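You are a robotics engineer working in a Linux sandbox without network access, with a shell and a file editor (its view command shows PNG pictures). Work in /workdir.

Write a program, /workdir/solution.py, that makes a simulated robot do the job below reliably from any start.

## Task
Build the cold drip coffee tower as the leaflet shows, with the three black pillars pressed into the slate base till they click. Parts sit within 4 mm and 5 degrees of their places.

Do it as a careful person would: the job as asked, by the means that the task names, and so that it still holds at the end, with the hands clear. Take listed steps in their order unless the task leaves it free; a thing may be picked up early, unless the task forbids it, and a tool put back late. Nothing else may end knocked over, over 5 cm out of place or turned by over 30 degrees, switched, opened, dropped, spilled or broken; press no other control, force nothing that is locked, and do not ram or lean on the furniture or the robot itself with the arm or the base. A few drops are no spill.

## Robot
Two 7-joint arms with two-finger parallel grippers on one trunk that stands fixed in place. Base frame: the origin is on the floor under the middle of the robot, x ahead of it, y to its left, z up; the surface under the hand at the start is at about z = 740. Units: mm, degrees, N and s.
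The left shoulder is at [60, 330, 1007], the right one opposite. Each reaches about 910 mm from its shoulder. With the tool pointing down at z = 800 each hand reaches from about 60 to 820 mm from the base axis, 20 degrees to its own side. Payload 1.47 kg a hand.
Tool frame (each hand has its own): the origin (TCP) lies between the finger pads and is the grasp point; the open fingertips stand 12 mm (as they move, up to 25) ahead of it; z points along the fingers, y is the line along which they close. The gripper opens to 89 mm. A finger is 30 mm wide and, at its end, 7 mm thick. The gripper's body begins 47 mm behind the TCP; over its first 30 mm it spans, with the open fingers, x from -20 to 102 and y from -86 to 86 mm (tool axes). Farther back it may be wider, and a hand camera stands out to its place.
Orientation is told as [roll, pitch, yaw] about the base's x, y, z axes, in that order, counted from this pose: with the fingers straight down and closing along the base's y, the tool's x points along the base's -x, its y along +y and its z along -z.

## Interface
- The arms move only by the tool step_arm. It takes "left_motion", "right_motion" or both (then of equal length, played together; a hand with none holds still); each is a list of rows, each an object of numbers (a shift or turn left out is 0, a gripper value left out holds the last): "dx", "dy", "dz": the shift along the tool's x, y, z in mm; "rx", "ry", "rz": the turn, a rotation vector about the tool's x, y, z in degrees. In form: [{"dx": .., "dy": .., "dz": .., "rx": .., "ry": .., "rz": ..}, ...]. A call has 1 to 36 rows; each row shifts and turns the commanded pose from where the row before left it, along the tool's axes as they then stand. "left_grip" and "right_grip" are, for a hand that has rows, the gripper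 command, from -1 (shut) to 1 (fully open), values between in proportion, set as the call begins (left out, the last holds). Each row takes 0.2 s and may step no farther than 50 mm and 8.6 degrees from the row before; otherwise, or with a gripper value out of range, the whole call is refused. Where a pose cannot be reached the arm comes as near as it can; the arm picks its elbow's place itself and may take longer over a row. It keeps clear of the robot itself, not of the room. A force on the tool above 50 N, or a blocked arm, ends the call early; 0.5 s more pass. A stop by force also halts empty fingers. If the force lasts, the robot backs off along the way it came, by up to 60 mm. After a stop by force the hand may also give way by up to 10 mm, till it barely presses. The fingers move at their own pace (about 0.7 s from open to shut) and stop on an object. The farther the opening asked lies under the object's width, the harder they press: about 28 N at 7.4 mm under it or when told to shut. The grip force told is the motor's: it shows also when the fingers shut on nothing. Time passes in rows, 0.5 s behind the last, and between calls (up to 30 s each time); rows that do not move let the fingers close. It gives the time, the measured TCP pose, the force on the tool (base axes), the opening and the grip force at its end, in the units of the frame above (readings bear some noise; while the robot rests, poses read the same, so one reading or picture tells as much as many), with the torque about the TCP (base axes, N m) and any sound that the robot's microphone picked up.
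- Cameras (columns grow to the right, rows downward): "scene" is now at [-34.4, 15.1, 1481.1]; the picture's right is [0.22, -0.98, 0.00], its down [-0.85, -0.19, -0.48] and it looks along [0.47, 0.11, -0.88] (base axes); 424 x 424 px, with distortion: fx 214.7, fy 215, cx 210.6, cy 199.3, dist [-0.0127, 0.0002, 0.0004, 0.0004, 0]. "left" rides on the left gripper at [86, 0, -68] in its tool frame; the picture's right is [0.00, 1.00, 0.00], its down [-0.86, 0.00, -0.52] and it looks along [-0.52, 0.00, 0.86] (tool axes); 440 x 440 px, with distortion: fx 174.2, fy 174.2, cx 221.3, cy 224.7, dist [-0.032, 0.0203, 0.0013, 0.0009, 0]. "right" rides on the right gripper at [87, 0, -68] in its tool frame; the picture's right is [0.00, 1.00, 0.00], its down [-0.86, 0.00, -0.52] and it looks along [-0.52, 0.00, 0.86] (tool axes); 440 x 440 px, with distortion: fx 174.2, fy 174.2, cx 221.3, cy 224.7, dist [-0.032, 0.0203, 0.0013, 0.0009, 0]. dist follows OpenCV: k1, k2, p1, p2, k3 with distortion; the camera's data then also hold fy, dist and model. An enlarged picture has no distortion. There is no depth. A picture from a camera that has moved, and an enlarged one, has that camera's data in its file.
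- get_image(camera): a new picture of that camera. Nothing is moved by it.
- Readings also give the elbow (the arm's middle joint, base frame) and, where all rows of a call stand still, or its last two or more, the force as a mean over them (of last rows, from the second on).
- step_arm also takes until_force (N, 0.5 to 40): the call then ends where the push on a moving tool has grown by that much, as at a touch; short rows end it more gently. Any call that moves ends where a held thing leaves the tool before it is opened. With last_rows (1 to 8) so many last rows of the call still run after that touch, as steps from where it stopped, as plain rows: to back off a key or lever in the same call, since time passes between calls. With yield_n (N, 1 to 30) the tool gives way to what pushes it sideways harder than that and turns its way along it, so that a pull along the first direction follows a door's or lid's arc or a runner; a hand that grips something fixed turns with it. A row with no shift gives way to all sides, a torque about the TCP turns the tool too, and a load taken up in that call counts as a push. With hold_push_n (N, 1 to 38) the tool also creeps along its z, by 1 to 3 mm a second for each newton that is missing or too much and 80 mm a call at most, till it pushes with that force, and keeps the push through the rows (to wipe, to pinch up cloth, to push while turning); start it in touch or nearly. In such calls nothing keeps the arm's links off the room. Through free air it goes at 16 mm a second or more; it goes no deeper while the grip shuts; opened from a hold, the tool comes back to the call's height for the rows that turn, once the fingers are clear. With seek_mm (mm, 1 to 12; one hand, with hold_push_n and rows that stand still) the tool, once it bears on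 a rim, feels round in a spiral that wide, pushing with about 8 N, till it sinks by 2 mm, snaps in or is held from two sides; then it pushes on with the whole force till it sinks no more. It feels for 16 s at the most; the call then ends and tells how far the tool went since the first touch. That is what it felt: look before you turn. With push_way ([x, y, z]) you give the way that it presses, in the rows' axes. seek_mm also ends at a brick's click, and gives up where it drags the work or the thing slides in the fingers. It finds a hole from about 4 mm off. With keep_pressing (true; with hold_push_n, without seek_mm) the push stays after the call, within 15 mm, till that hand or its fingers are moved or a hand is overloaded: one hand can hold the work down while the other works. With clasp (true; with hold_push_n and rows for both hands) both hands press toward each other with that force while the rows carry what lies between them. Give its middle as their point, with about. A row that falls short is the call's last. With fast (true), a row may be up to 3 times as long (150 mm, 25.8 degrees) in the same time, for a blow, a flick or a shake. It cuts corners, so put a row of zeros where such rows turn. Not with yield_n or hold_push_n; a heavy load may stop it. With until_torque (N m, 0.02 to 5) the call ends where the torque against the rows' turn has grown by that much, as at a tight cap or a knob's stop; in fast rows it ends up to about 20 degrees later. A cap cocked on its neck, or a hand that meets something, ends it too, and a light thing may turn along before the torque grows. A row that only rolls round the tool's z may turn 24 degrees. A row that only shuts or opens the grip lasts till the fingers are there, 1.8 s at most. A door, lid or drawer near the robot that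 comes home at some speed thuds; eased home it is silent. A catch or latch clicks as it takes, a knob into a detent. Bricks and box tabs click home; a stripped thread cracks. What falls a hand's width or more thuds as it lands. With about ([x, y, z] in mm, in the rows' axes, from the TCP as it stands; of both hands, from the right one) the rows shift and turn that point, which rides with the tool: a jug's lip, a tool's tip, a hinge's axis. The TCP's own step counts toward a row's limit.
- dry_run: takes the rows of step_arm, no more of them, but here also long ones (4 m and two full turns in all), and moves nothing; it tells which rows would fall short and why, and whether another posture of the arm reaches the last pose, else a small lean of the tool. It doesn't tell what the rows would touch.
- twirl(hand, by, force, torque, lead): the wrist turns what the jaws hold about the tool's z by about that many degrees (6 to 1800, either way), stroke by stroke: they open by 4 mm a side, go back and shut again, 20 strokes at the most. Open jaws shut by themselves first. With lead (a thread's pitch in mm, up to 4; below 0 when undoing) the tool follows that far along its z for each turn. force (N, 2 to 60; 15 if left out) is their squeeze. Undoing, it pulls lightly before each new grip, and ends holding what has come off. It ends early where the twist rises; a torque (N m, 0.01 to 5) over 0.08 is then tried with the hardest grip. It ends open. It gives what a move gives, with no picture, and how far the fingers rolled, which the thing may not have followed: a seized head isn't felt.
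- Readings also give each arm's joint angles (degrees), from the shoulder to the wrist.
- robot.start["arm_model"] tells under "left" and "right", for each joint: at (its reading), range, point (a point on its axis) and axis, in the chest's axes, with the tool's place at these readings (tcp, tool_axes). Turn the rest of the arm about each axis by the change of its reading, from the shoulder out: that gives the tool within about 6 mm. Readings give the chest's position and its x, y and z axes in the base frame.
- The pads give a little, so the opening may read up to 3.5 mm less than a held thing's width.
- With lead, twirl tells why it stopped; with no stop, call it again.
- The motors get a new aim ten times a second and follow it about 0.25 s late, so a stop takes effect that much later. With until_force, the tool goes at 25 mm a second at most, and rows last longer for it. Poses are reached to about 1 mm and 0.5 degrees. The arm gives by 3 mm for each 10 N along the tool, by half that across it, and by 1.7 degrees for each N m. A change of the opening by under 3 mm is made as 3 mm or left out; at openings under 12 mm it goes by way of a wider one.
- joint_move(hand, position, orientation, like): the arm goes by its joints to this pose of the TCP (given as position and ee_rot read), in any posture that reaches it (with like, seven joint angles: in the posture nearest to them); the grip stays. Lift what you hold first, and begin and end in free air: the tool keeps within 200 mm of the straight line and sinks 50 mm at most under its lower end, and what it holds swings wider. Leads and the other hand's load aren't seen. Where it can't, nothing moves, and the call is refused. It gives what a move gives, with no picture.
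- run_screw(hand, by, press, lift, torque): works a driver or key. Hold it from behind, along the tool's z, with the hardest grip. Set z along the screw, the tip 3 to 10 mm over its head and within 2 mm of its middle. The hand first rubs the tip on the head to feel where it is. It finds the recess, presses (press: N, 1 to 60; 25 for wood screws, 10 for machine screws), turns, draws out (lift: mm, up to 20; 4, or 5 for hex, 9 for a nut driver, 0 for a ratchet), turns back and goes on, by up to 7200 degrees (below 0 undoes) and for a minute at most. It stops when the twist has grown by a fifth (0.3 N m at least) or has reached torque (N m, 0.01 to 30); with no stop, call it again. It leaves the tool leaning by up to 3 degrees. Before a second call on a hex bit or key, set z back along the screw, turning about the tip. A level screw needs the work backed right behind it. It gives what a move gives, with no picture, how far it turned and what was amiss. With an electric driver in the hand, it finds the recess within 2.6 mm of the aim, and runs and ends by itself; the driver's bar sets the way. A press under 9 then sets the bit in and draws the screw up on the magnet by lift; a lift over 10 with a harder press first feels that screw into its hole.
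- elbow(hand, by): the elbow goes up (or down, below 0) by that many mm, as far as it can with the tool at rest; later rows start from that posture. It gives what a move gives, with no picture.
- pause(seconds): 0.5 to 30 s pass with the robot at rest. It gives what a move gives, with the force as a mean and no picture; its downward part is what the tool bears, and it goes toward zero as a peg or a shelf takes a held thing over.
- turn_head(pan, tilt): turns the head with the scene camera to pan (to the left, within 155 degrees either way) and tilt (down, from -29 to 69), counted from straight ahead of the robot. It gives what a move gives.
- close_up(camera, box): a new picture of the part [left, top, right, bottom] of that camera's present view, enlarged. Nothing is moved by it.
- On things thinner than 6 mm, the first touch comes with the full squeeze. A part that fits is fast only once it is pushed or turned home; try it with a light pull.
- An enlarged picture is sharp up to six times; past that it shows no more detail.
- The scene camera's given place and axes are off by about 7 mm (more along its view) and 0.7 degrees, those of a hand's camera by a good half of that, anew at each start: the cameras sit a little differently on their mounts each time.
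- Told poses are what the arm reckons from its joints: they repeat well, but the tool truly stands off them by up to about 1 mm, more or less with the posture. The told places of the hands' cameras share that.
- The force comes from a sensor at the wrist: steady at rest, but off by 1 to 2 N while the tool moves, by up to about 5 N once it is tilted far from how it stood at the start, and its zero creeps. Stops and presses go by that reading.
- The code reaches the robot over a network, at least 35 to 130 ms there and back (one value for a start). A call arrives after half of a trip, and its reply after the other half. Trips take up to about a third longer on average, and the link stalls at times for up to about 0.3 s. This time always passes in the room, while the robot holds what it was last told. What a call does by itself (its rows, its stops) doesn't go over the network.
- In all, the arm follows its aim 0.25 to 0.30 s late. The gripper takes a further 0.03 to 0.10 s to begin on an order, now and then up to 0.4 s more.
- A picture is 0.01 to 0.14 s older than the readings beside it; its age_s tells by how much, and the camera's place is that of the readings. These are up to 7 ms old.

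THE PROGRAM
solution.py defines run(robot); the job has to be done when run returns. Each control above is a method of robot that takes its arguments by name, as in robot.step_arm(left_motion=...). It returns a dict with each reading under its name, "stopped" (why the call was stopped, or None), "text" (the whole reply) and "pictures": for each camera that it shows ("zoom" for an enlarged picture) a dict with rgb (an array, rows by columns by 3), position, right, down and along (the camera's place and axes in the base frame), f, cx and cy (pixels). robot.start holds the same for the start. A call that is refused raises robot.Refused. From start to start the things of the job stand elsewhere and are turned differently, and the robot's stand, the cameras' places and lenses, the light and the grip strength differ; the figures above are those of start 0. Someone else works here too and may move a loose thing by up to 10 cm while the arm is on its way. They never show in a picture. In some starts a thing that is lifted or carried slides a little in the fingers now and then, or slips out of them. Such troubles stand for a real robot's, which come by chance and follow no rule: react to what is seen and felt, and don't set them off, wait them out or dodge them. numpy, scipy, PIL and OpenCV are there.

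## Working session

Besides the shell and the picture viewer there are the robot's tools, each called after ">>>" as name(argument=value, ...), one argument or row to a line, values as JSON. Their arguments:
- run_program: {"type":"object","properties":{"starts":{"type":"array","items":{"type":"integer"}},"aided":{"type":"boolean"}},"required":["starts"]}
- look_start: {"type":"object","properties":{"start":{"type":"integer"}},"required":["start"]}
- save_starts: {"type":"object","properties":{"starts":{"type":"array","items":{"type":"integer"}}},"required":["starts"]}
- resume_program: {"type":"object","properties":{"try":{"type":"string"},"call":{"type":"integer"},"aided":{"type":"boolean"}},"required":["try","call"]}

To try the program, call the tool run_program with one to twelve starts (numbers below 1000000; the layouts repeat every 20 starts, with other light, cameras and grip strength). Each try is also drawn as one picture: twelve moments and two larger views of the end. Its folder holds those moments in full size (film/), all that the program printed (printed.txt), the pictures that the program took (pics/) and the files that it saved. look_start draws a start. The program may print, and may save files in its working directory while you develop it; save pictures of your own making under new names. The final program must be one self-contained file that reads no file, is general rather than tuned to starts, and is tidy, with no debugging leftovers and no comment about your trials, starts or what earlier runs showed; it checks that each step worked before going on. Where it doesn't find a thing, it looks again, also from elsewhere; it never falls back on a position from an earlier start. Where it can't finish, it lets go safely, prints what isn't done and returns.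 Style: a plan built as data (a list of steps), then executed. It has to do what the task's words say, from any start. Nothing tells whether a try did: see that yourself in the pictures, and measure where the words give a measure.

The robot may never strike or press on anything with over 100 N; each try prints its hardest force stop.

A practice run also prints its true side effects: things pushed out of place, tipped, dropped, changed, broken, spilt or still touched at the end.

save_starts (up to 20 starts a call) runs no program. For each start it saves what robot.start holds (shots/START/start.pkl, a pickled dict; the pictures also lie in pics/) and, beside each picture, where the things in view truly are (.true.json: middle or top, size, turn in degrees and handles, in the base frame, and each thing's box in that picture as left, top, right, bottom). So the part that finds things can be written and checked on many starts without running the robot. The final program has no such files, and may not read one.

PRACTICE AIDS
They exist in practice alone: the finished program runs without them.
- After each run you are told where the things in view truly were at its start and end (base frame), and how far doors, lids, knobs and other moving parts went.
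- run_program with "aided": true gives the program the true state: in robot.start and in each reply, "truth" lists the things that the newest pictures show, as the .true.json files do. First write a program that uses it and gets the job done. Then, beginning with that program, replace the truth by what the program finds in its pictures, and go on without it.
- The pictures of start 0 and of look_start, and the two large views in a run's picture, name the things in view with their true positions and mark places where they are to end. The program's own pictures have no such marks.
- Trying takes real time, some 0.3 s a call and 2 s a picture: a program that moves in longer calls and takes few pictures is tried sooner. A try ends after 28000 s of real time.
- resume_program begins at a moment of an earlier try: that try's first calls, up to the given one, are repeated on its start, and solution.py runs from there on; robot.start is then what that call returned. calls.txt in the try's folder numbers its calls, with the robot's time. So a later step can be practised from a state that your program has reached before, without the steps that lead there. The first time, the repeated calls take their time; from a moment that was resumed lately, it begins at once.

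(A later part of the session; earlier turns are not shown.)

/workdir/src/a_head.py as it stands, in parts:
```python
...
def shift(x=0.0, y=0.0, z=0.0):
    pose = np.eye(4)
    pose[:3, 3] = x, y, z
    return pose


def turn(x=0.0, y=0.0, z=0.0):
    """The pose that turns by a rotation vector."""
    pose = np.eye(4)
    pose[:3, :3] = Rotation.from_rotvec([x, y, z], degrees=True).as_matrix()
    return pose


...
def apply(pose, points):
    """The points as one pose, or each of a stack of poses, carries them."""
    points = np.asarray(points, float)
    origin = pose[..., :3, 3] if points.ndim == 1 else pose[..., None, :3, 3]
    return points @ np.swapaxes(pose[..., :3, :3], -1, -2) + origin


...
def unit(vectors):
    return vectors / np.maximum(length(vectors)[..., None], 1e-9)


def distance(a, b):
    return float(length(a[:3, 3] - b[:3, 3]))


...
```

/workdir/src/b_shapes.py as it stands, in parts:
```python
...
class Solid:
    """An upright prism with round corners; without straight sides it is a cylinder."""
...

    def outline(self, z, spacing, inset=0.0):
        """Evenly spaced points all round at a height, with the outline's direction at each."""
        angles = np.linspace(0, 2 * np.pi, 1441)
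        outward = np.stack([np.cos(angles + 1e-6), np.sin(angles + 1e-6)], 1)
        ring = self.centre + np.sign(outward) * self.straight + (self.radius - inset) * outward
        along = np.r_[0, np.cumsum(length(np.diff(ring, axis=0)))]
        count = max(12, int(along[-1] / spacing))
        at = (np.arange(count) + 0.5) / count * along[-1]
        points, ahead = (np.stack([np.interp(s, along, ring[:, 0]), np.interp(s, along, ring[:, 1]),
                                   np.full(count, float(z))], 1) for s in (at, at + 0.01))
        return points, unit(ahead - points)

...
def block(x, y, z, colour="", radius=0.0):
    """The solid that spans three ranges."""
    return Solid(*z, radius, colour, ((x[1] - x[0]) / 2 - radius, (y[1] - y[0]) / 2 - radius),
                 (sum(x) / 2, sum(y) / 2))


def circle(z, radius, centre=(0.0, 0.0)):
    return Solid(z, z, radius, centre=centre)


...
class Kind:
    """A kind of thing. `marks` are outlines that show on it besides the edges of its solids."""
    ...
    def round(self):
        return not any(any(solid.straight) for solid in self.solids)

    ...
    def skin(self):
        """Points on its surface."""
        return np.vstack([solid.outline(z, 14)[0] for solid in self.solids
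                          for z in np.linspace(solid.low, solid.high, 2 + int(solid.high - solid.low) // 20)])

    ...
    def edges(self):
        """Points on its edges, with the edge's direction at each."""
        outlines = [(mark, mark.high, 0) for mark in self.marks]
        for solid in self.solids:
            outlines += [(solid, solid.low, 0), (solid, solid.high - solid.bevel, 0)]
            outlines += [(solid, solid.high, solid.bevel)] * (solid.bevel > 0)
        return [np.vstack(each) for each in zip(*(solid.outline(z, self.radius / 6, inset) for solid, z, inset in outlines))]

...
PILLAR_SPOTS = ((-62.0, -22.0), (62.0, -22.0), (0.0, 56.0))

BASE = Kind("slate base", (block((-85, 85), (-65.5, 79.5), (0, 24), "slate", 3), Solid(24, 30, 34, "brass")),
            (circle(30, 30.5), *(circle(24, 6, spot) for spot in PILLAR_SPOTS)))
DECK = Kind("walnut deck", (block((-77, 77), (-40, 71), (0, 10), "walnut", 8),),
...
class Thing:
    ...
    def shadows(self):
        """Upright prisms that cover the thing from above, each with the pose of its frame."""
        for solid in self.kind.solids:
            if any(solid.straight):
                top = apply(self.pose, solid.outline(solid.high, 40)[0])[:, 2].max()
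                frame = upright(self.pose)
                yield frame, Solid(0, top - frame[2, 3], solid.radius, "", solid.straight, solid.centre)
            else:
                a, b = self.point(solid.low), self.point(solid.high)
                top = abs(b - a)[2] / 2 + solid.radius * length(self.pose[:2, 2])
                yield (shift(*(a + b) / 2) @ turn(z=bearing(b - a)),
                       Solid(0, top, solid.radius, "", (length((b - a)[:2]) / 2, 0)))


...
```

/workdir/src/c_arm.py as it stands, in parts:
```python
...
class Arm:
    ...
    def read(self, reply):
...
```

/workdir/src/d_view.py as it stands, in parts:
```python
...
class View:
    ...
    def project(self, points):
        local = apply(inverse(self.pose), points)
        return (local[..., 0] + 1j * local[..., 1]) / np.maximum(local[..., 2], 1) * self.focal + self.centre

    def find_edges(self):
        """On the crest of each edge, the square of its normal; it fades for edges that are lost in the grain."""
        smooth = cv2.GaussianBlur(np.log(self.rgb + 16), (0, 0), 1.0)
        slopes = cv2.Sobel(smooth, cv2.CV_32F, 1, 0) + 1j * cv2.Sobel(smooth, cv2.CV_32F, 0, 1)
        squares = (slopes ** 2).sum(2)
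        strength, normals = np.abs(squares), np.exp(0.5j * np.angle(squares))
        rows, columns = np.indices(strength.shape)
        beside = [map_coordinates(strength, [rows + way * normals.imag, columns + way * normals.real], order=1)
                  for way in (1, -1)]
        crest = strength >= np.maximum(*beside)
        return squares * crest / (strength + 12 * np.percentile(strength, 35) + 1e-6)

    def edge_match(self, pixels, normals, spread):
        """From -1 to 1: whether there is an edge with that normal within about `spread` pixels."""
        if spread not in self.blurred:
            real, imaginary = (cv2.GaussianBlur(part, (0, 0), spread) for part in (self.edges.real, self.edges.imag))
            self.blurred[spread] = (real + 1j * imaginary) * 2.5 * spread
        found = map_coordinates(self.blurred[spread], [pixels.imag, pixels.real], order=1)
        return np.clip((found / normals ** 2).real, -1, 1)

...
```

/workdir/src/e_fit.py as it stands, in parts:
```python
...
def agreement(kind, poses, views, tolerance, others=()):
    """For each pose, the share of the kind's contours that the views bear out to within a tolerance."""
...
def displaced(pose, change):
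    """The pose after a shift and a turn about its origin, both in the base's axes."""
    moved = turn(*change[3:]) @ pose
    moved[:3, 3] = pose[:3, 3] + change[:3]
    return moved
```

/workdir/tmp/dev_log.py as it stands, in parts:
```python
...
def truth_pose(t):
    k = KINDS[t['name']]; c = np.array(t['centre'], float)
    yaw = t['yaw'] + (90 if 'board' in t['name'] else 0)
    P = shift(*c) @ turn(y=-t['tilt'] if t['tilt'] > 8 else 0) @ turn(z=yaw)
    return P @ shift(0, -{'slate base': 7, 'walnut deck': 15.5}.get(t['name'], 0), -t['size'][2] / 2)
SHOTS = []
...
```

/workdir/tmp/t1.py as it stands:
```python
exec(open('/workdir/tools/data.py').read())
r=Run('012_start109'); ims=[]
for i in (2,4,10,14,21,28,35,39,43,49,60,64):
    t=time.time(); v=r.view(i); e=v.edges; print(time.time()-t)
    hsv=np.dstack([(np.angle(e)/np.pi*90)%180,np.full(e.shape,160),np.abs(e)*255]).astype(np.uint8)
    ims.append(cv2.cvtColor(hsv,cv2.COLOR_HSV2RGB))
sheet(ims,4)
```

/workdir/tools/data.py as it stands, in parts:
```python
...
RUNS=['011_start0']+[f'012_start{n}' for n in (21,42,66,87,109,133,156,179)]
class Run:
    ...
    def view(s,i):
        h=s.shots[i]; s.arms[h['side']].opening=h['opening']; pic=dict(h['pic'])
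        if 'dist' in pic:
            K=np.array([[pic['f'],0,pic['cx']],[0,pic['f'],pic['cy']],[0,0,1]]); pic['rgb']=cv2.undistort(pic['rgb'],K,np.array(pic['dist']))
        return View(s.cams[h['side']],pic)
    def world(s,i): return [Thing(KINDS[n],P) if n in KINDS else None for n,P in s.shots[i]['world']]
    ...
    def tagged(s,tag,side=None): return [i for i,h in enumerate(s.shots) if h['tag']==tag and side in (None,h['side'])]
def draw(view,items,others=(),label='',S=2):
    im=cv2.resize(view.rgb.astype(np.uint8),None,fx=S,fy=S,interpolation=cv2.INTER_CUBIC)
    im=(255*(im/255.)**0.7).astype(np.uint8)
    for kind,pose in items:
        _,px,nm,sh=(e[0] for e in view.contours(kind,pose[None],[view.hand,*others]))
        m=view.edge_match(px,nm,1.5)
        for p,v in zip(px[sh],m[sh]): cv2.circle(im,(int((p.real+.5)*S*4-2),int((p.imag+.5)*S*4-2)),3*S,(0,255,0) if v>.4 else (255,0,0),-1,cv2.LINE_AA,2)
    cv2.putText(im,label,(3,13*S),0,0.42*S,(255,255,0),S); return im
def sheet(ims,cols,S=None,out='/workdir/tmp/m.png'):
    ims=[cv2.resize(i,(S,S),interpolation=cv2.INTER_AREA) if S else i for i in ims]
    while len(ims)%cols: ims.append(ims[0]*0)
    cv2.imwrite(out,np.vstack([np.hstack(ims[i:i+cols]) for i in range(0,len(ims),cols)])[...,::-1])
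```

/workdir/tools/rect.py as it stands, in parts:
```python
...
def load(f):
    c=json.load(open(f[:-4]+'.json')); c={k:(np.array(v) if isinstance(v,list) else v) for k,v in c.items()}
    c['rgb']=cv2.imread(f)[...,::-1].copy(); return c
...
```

View /workdir/tmp/m.png

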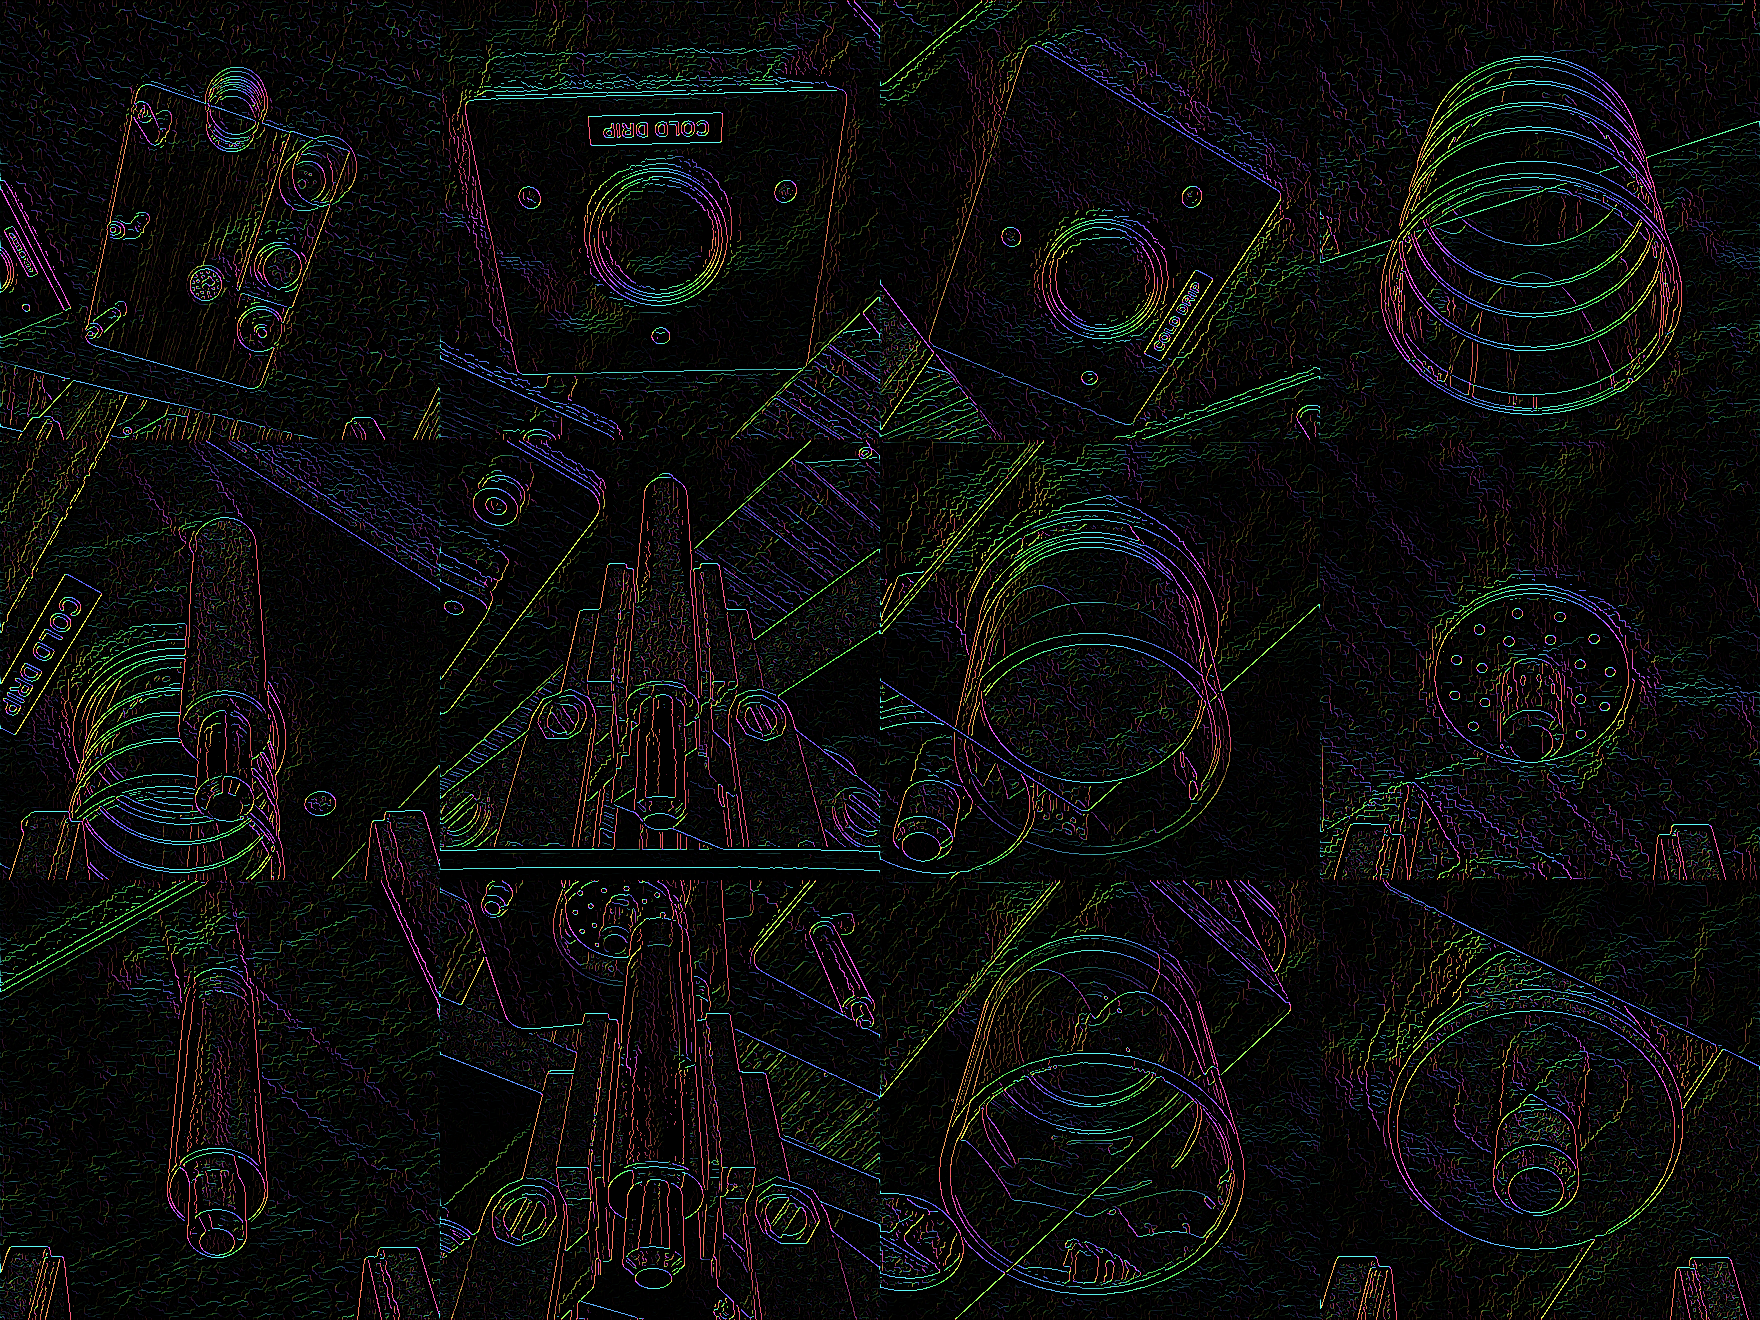

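```bash
cd /workdir && python3 - <<'E'
p='/workdir/src/d_view.py'
s=open(p).read()
a=s.index('    def find_edges'); b=s.index('    def edge_match')
s=s[:a]+'''    def find_edges(self):
        """On the crest of each edge, the square of its normal; it fades for edges that are soft or lost in the grain."""
        smooth = cv2.GaussianBlur(self.rgb, (0, 0), 1.0)
        slopes = cv2.Sobel(smooth, cv2.CV_32F, 1, 0) + 1j * cv2.Sobel(smooth, cv2.CV_32F, 0, 1)
        squares = (slopes ** 2).sum(2)
        strength, normals = np.sqrt(np.abs(squares)), np.exp(0.5j * np.angle(squares))
        rows, columns = np.indices(strength.shape)
        beside = [map_coordinates(strength, [rows + way * normals.imag, columns + way * normals.real], order=1)
                  for way in (-1, 1, -2.5, 2.5)]
        sharpness = np.maximum(strength - np.minimum(*beside[2:]), 0) * (strength >= np.maximum(*beside[:2]))
        grain = 3 * np.percentile(strength, 35) + 1
        return (normals ** 2 * sharpness ** 2 / (sharpness ** 2 + grain ** 2)).astype(np.complex64)

'''+s[b:]
open(p,'w').write(s)
E
python3 tmp/t1.py >/dev/null
```

```text
(no output)
```

View /workdir/tmp/m.png

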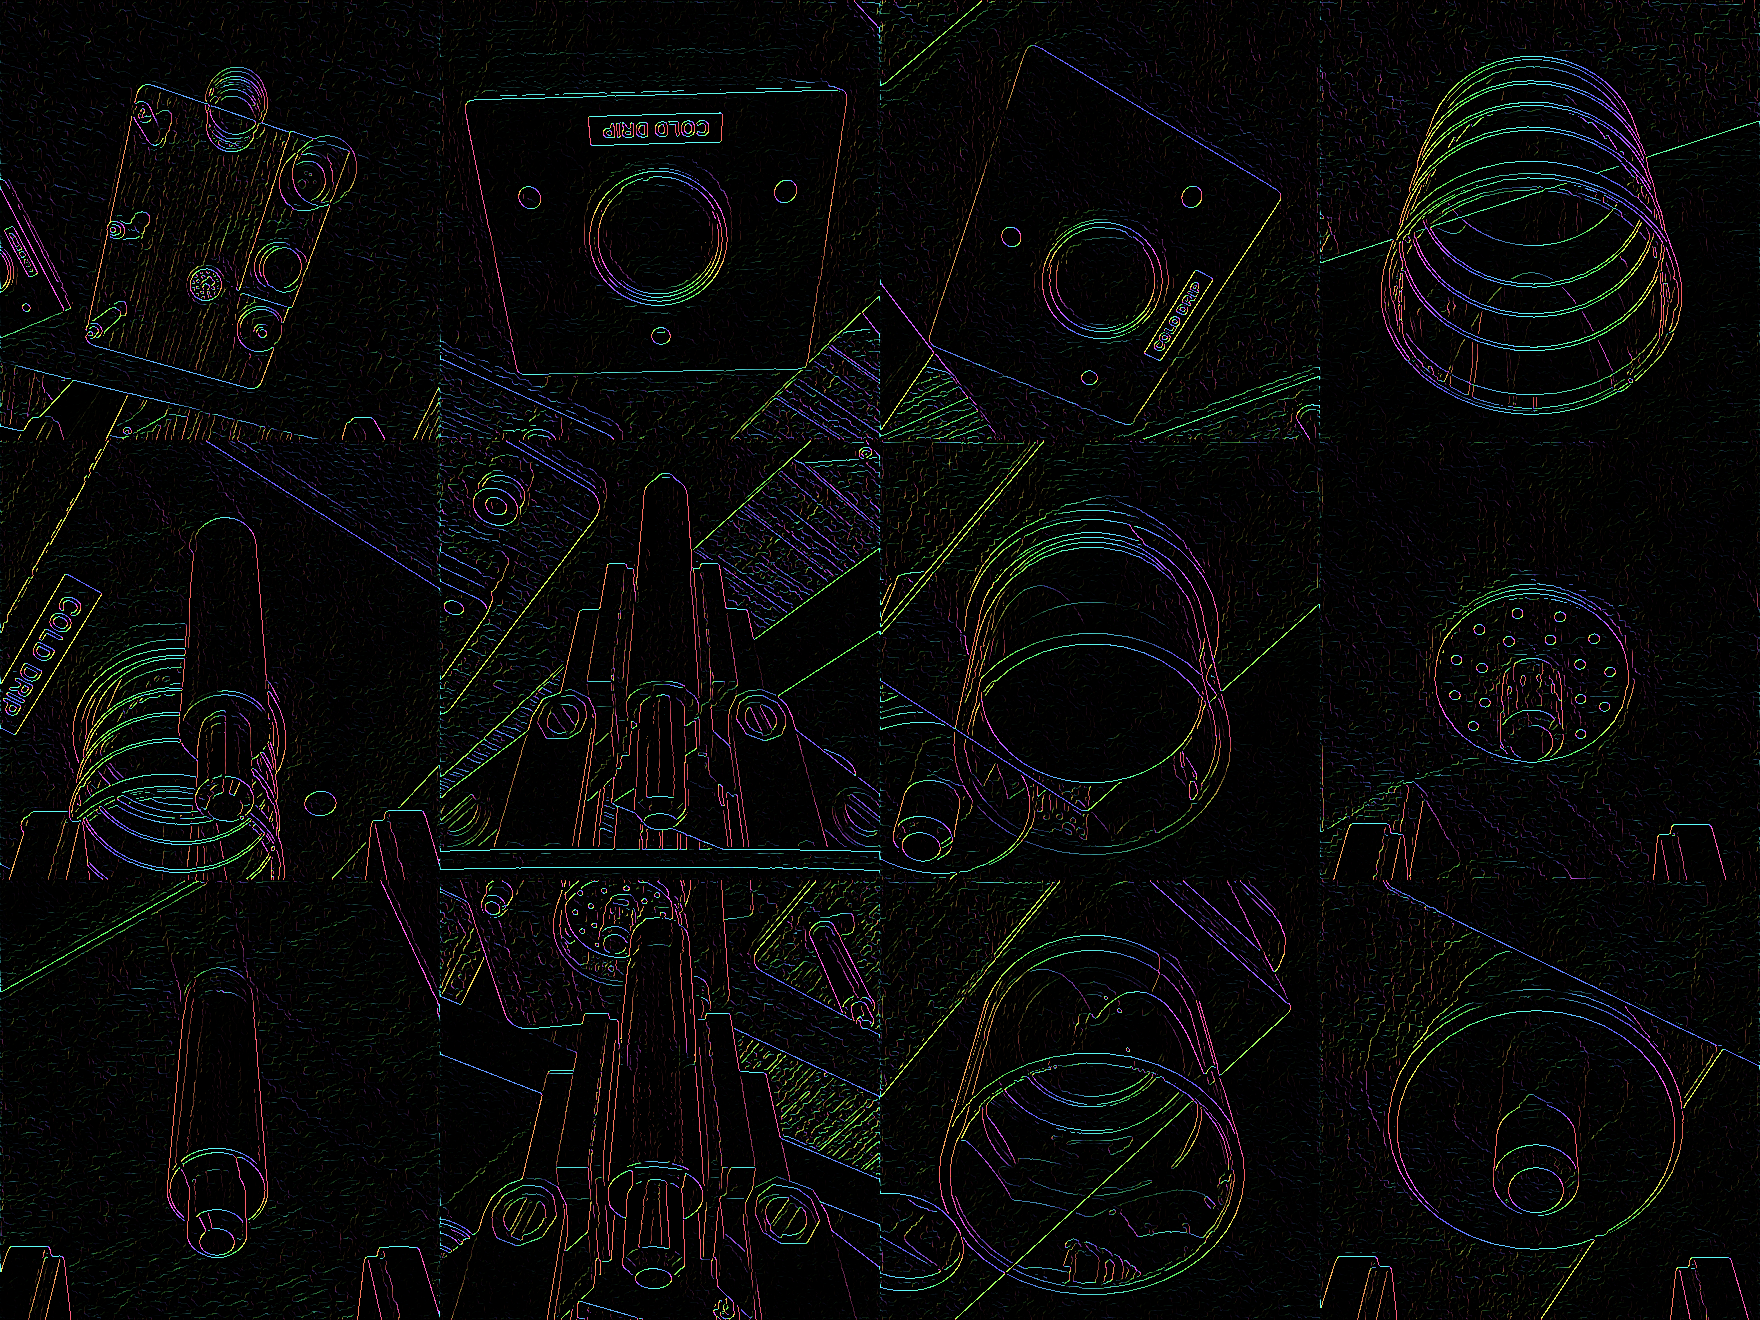

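```bash
cd /workdir && cat > tmp/t2.py <<'E'
exec(open('/workdir/tools/data.py').read())
from scipy.optimize import least_squares
def grid(pose,r,step):
    a=np.arange(-r,r+.01,step); return np.array([shift(x,y)@pose for x in a for y in a])
out=[]; ims=[]
for name in RUNS:
    r=Run(name)
    for side in ('left','right'):
        r.cams[side].error=np.eye(4)
        for i in r.tagged('calib',side):
            v=r.view(i); P=[t for t in r.world(i) if t and t.kind is BASE][0].pose
            G=grid(P,12,2); P1=G[agreement(BASE,G,[v],2).argmax()]
            P2=fit(BASE,P1,[v],P1,np.diag([8,8,8,2,2,2.]),reach=3); P2=fit(BASE,P2,[v],P1,np.diag([8,8,8,2,2,2.]),reach=1)
            out.append((name,side,i,P,P2))
            if name==RUNS[5]: ims.append(draw(v,[(BASE,P2)],label=f'{agreement(BASE,P2[None],[v],0)[0]:.2f}'))
    print(name,np.array([agreement(BASE,o[4][None],[r.view(o[2])],0)[0] for o in out[-8:]]))
pickle.dump(out,open('/workdir/tmp/basefits.pkl','wb'))
sheet(ims[:6],3,600)
E
time python3 tmp/t2.py
```

```text
011_start0 [0.66 0.7  0.7  0.73 0.67 0.65 0.64 0.66]
012_start21 [0.7  0.71 0.71 0.68 0.67 0.68 0.67 0.69]
012_start42 [0.7  0.67 0.65 0.7  0.65 0.63 0.63 0.69]
012_start66 [0.7  0.73 0.69 0.71 0.6  0.64 0.6  0.66]
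012_start87 [0.7  0.68 0.67 0.68 0.65 0.63 0.64 0.65]
012_start109 [0.65 0.65 0.65 0.66 0.66 0.65 0.66 0.7 ]
012_start133 [0.62 0.61 0.6  0.61 0.68 0.65 0.64 0.66]
012_start156 [0.62 0.66 0.58 0.62 0.64 0.66 0.6  0.63]
012_start179 [0.63 0.69 0.29 0.67 0.67 0.71 0.68 0.69]
real	0m12.751s
user	0m11.582s
sys	0m0.664s
```

View /workdir/tmp/m.png

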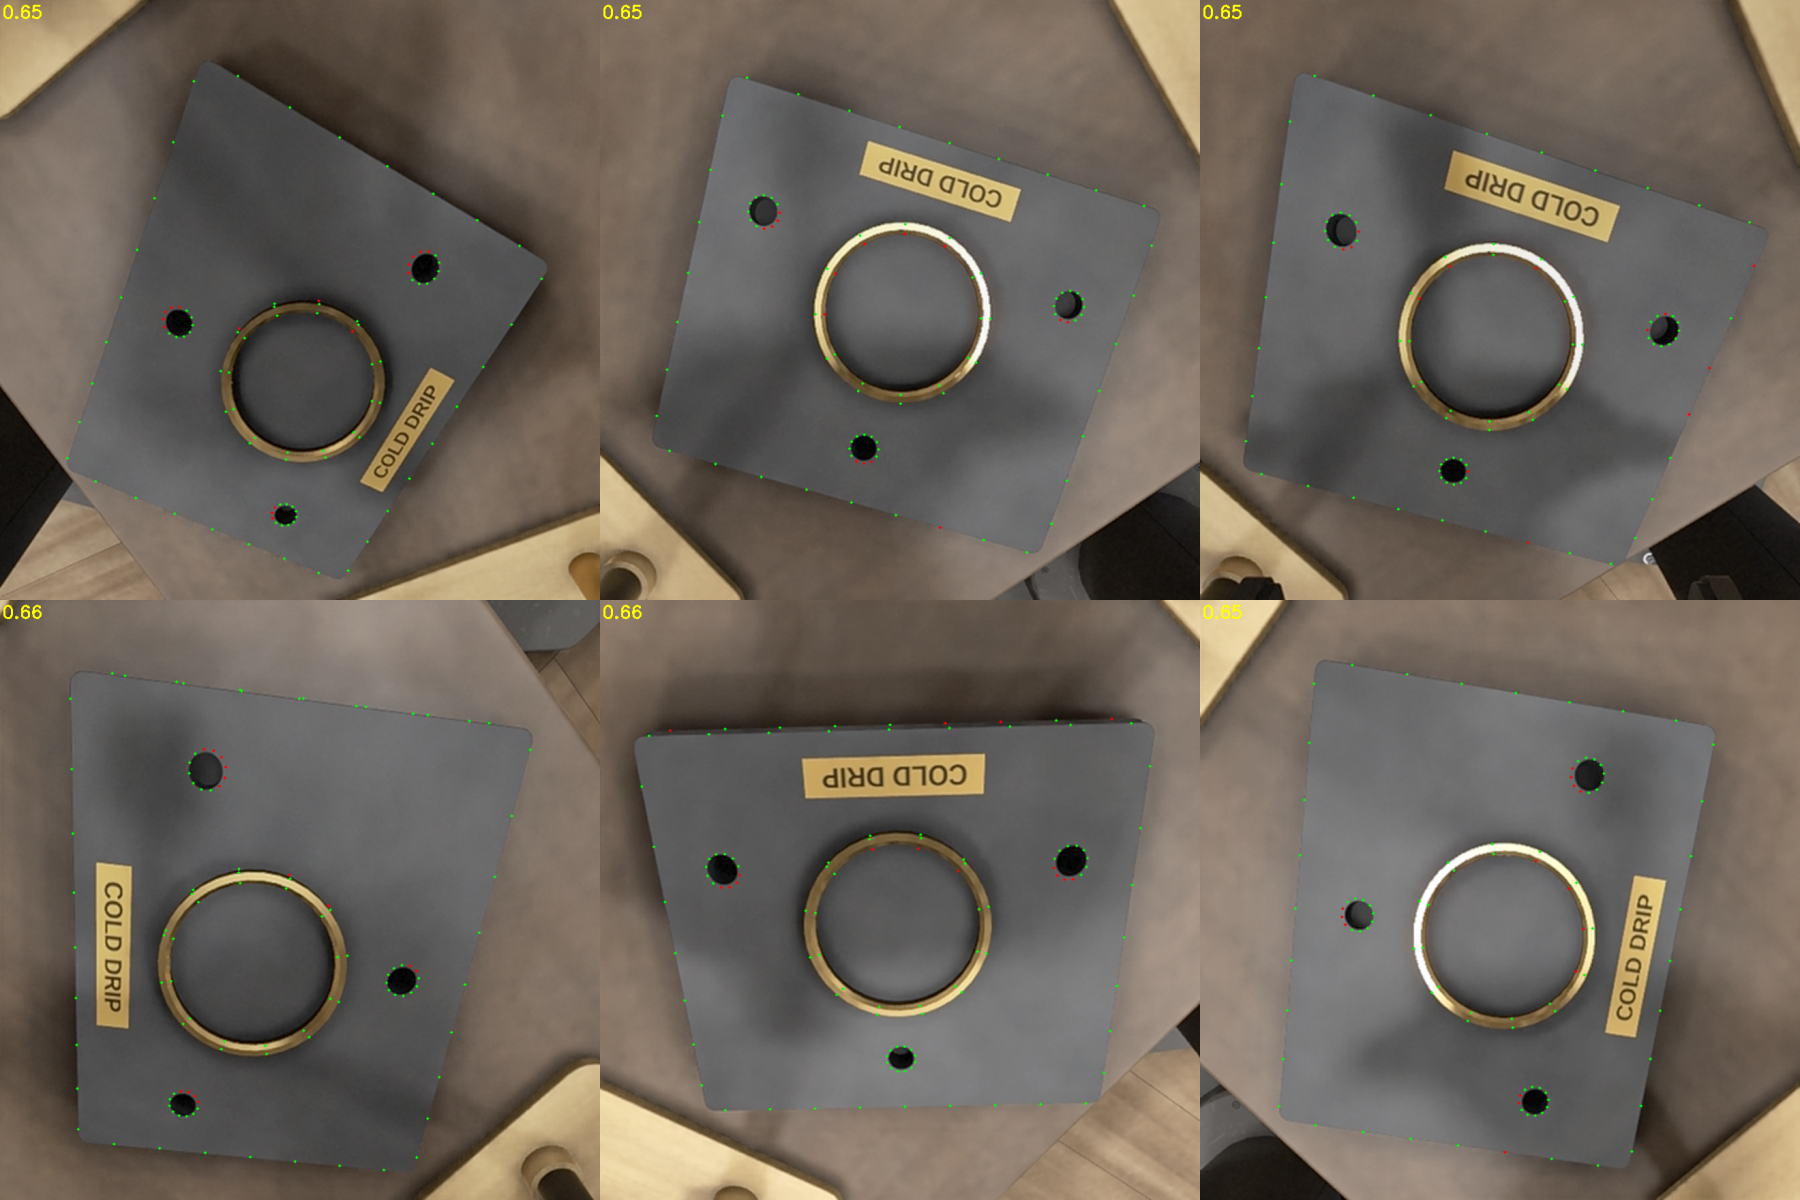

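```bash
cd /workdir && cat > tmp/t3.py <<'E'
exec(open('/workdir/tools/data.py').read())
out=pickle.load(open('/workdir/tmp/basefits.pkl','rb'))
R={n:Run(n) for n in RUNS}
V=[]
for name,side,i,P,P2 in out:
    R[name].cams[side].error=np.eye(4); v=R[name].view(i)
    if agreement(BASE,P2[None],[v],0)[0]>.5: V.append((v,P2))
def resid(pts,dirs,rng=1.5):
    "mean offset (mm) of the nearest edge along the in-plane normal, per point"
    nrm=np.cross(dirs,[0,0,1.]); offs=np.linspace(-rng,rng,61); acc=np.zeros((len(pts),61))
    for v,P in V:
        q=pts[:,None]+offs[None,:,None]*nrm[:,None]; px=v.project(apply(P,q.reshape(-1,3))); n=1j*np.exp(1j*np.angle(v.project(apply(P,(q+.1*dirs[:,None]).reshape(-1,3)))-px))
        acc+=v.edge_match(px,n,.8).reshape(len(pts),-1)/len(V)
    w=np.maximum(acc-acc.max(1,keepdims=True)*.6,0); return (w*offs).sum(1)/w.sum(1),acc.max(1)
def circ(c,r,z,rng=1.5):
    p,d=circle(z,r,c).outline(z,r/4); o,m=resid(p,d,rng); n=np.cross(d,[0,0,1.])
    s=np.linalg.lstsq(np.c_[n[:,:2],np.ones(len(n))],o,rcond=None)[0]; print('circle',np.array(c)+s[:2],r+s[2],z,m.mean().round(2))
def line(a,b,rng=1.5):
    a,b=np.array(a,float),np.array(b,float); p=np.linspace(a,b,6); d=np.tile(unit(b-a),(6,1)); o,m=resid(p,d,rng); print('line',(p+np.cross(d,[0,0,1.])*o[:,None])[:,int(abs(d[0,0])>.5)],m.mean().round(2))
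for c in PILLAR_SPOTS: circ(c,5.7,24)
circ((0,0),34,30); circ((0,0),30.5,30)
line((85,-55,24),(85,70,24)); line((-85,-55,24),(-85,70,24)); line((-75,79.5,24),(75,79.5,24)); line((-75,-65.5,24),(75,-65.5,24))
line((-25,-57,24),(25,-57,24),3); line((-25,-44,24),(25,-44,24),2.5); line((30,-55,24),(30,-46,24),2.5); line((-30,-55,24),(-30,-46,24),2.5)
a=np.arange(-92,92,.2); X,Y=np.meshgrid(a,a+7); acc=0
for v,P in V:
    px=v.project(apply(P,np.dstack([X,Y,X*0+24]).reshape(-1,3))).reshape(X.shape)
    acc=acc+cv2.remap(v.rgb,px.real.astype('f'),px.imag.astype('f'),cv2.INTER_LINEAR)/len(V)
cv2.imwrite('/workdir/tmp/m.png',np.clip(acc*1.5,0,255)[::-1,:,::-1])
E
time python3 tmp/t3.py
```

```text
circle [-62.17 -22.42] 5.290810016759384 24 0.79
circle [ 62.24 -22.41] 5.289076836289707 24 0.8
circle [ 0.02 55.75] 5.288484092806104 24 0.81
circle [ 0.02 -0.33] 34.14196182728352 30 0.8
circle [ 0.04 -0.14] 30.987015461476553 30 0.56
line [85.14 85.09 85.06 85.02 84.99 84.99] 0.63
line [-85.15 -85.1  -85.08 -84.98 -84.93 -84.99] 0.63
line [79.63 79.59 79.61 79.6  79.59 79.67] 0.65
line [-65.43 -65.41 -65.43 -65.47 -65.46 -65.42] 0.71
line [-57.79 -56.42 -57.8  -56.52 -57.69 -57.8 ] 0.84
line [-45.54 -45.55 -45.53 -45.53 -45.53 -45.52] 0.84
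line [30.32 30.31 30.31 30.31 30.31 30.51] 0.7
line [-30.26 -30.26 -30.23 -30.23 -30.22 -30.43] 0.68[ WARN:0@8.495] global loadsave.cpp:1063 imwrite_ Unsupported depth image for selected encoder is fallbacked to CV_8U.

real	0m9.273s
user	0m7.783s
sys	0m1.355s
```

View /workdir/tmp/m.png

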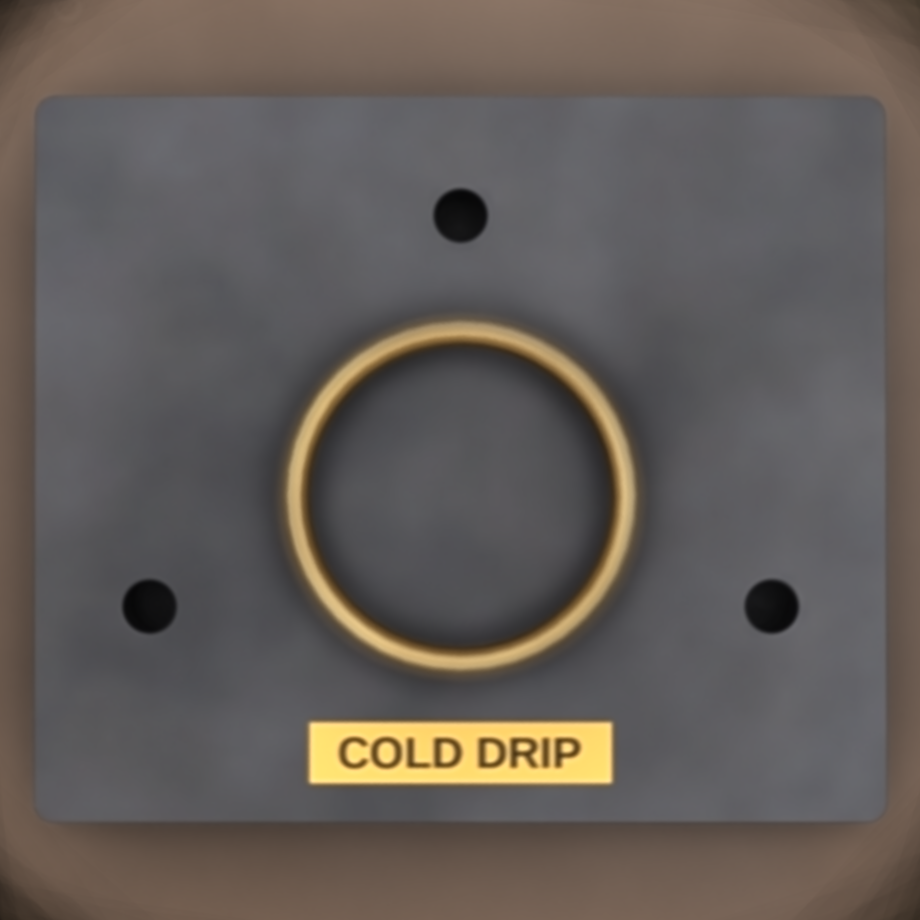

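```bash
cd /workdir && python3 - <<'E'
p='/workdir/src/b_shapes.py'
s=open(p).read()
s=s.replace('def outline(self, z, spacing, inset=0.0):','def outline(self, z, density, inset=0.0):').replace('count = max(12, int(along[-1] / spacing))','count = int(density * np.sqrt(along[-1]))')
s=s.replace('solid.outline(z, 14)[0]','solid.outline(z, 1.8)[0]').replace('solid.outline(z, self.radius / 6, inset)','solid.outline(z, 3.5, inset)').replace('solid.outline(solid.high, 40)','solid.outline(solid.high, 1)')
s=s.replace('''BASE = Kind("slate base", (block((-85, 85), (-65.5, 79.5), (0, 24), "slate", 3), Solid(24, 30, 34, "brass")),
            (circle(30, 30.5), *(circle(24, 6, spot) for spot in PILLAR_SPOTS)))''','''BASE = Kind("slate base", (block((-85, 85), (-65, 80), (0, 24), "slate", 4), Solid(24, 30, 34, "brass")),
            (circle(30, 31), block((-30.2, 30.2), (-57.3, -45.2), (24, 24.3)), *(circle(24, 5.3, spot) for spot in PILLAR_SPOTS)))''')
open(p,'w').write(s)
E
sed -i "s/{'slate base': 7, /{'slate base': 7.5, /" tmp/dev_log.py
sed -i 's/outline(z,r\/4)/outline(z,4)/; s/circ(c,5.7,24)/circ(c,5.3,24)/; s/79.5/80/g; s/-65.5/-65/g' tmp/t3.py
python3 tmp/t2.py; python3 tmp/t3.py 2>/dev/null
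cat > tmp/t4.py <<'E'
exec(open('/workdir/tools/data.py').read())
from scipy.optimize import least_squares
out=pickle.load(open('/workdir/tmp/basefits.pkl','rb'))
pts=BASE.solids[0].outline(24,.5)[0]
for name in RUNS:
    r=Run(name); cal={}
    for side in ('left','right'):
        cam=r.cams[side]; cam.error=np.eye(4)
        o=[x for x in out if x[:2]==(name,side)]; V=[r.view(x[2]) for x in o]; P=o[0][3]
        seen=[v.project(apply(x[4],pts)) for v,x in zip(V,o)]
        def res(x,prior=True):
            cam.error=shift(*x[:3])@turn(*x[3:6]); B=displaced(P,x[6:])
            e=np.array([(v.project(apply(B,pts))-s)/v.focal*distance(v.pose,B) for v,s in zip(V,seen)])
            return np.r_[e.real.ravel(),e.imag.ravel(),x/[4,4,4,.5,.5,.5,50,50,.5,.1,.1,20]] if prior else e
        s=least_squares(res,np.zeros(12),loss='soft_l1'); e=res(s.x,False); cal[side]=cam.error
        print(name,side[0],'cam',s.x[:6],'base',s.x[6:],'rms',np.sqrt((abs(e)**2).mean(1)))
    pickle.dump(cal,open(f'/workdir/tmp/cal_{name}.pkl','wb'))
E
python3 tmp/t4.py
```

```text
011_start0 [0.78 0.86 0.85 0.86 0.83 0.83 0.81 0.82]
012_start21 [0.83 0.84 0.86 0.84 0.8  0.84 0.84 0.84]
012_start42 [0.83 0.83 0.83 0.81 0.81 0.82 0.83 0.83]
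012_start66 [0.82 0.87 0.83 0.86 0.75 0.81 0.79 0.81]
012_start87 [0.83 0.84 0.83 0.84 0.8  0.82 0.82 0.82]
012_start109 [0.81 0.84 0.82 0.83 0.82 0.84 0.83 0.87]
012_start133 [0.8  0.79 0.79 0.78 0.81 0.84 0.84 0.82]
012_start156 [0.78 0.81 0.77 0.79 0.8  0.82 0.79 0.81]
012_start179 [0.79 0.84 0.75 0.82 0.83 0.87 0.84 0.85]
circle [-62.07 -22.07] 5.2874309654871645 24 0.85
circle [ 62.08 -22.07] 5.289645847968467 24 0.85
circle [-0.   56.03] 5.291554675887748 24 0.85
circle [-0.02 -0.05] 34.09343980607 30 0.84
circle [-0.   -0.01] 31.179835840258782 30 0.61
line [84.93 84.9  84.91 84.91 84.91 84.98] 0.65
line [-84.93 -84.92 -84.96 -84.9  -84.9  -84.98] 0.65
line [79.94 79.9  79.93 79.93 79.93 80.01] 0.66
line [-64.93 -64.91 -64.92 -64.96 -64.97 -64.93] 0.71
line [-57.33 -55.98 -57.34 -56.01 -57.2  -57.34] 0.87
line [-45.12 -45.14 -45.12 -45.12 -45.13 -45.12] 0.89
line [30.19 30.19 30.18 30.19 30.19 30.21] 0.82
line [-30.21 -30.21 -30.19 -30.19 -30.19 -30.21] 0.82
011_start0 l cam [ 0.43  1.32  4.06  0.33 -0.26  0.03] base [ 0.21  0.83 -0.05  0.01  0.01  0.79] rms [0.18 0.24 0.12 0.17]
011_start0 r cam [-6.58  4.09 -6.04  0.17  0.69 -0.02] base [-0.05  0.25 -0.03 -0.    0.01  0.48] rms [0.35 0.35 0.14 0.33]
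012_start21 l cam [ 0.71 -0.85  5.28 -0.03  0.31  0.07] base [ 0.64  0.51  0.16  0.01  0.   -0.51] rms [0.19 0.23 0.18 0.16]
012_start21 r cam [ 1.7   2.47 -1.47 -0.19  0.06 -0.08] base [-0.71  0.15 -0.07 -0.02  0.   -0.27] rms [0.29 0.3  0.3  0.31]
012_start42 l cam [-2.73 -3.1  -4.96 -0.05 -0.18 -0.03] base [ 1.46 -0.76 -0.02  0.    0.01 -0.48] rms [0.09 0.21 0.19 0.07]
012_start42 r cam [ 3.11 -0.33 -4.03 -0.08 -0.19 -0.05] base [ 0.44 -0.98 -0.04 -0.    0.01 -0.49] rms [0.14 0.21 0.22 0.13]
012_start66 l cam [ 4.42 -1.43 -1.15  0.1   0.13  0.02] base [-0.08 -0.88  0.03  0.01  0.    0.66] rms [0.2  0.23 0.2  0.15]
012_start66 r cam [ 1.97 -1.97  7.3  -0.2   0.49  0.03] base [-0.51  0.73  0.06  0.    0.01 -0.01] rms [0.14 0.27 0.17 0.14]
012_start87 l cam [-0.66  1.13 -4.98  0.46 -0.09  0.1 ] base [-1.45 -0.03 -0.07  0.01  0.01 -0.32] rms [0.2  0.25 0.14 0.16]
012_start87 r cam [ 1.15 -1.37  2.8   0.05 -0.19  0.03] base [ 1.04  0.92  0.07 -0.   -0.01 -0.34] rms [0.22 0.24 0.09 0.22]
012_start109 l cam [ 0.29 -2.55 -9.76  0.03 -0.04 -0.05] base [ 0.41  0.16 -0.12  0.    0.01  0.35] rms [0.15 0.16 0.2  0.2 ]
012_start109 r cam [ 0.16 -2.9  -5.12 -0.05  0.5   0.01] base [ 0.79 -0.22  0.1  -0.01  0.01 -0.01] rms [0.21 0.28 0.16 0.2 ]
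012_start133 l cam [ 0.21  4.29 -1.23  0.29 -0.18 -0.03] base [-1.87  0.52 -0.25  0.01  0.02  0.42] rms [0.29 0.27 0.19 0.25]
012_start133 r cam [ 1.13 -1.2   6.52  0.16 -0.02  0.05] base [-0.51  0.25  0.07 -0.    0.01  0.22] rms [0.16 0.2  0.2  0.21]
012_start156 l cam [ 4.33 -0.92 -0.91 -0.18  0.41  0.02] base [ 0.62 -0.33 -0.16  0.01  0.01 -0.17] rms [0.22 0.24 0.27 0.2 ]
012_start156 r cam [ 1.48  4.93 -1.76 -0.08 -0.19 -0.06] base [ 0.62 -0.19  0.12 -0.01  0.01 -0.18] rms [0.25 0.23 0.21 0.22]
012_start179 l cam [ 2.46 -0.87 10.67  0.31  0.53  0.07] base [-2.2   0.89  0.03  0.    0.02 -0.09] rms [0.34 0.14 0.54 0.33]
012_start179 r cam [-1.74 -1.35 -5.39  0.49  0.29  0.1 ] base [-1.04  0.93  0.1  -0.    0.01  0.27] rms [0.28 0.19 0.2  0.25]
```

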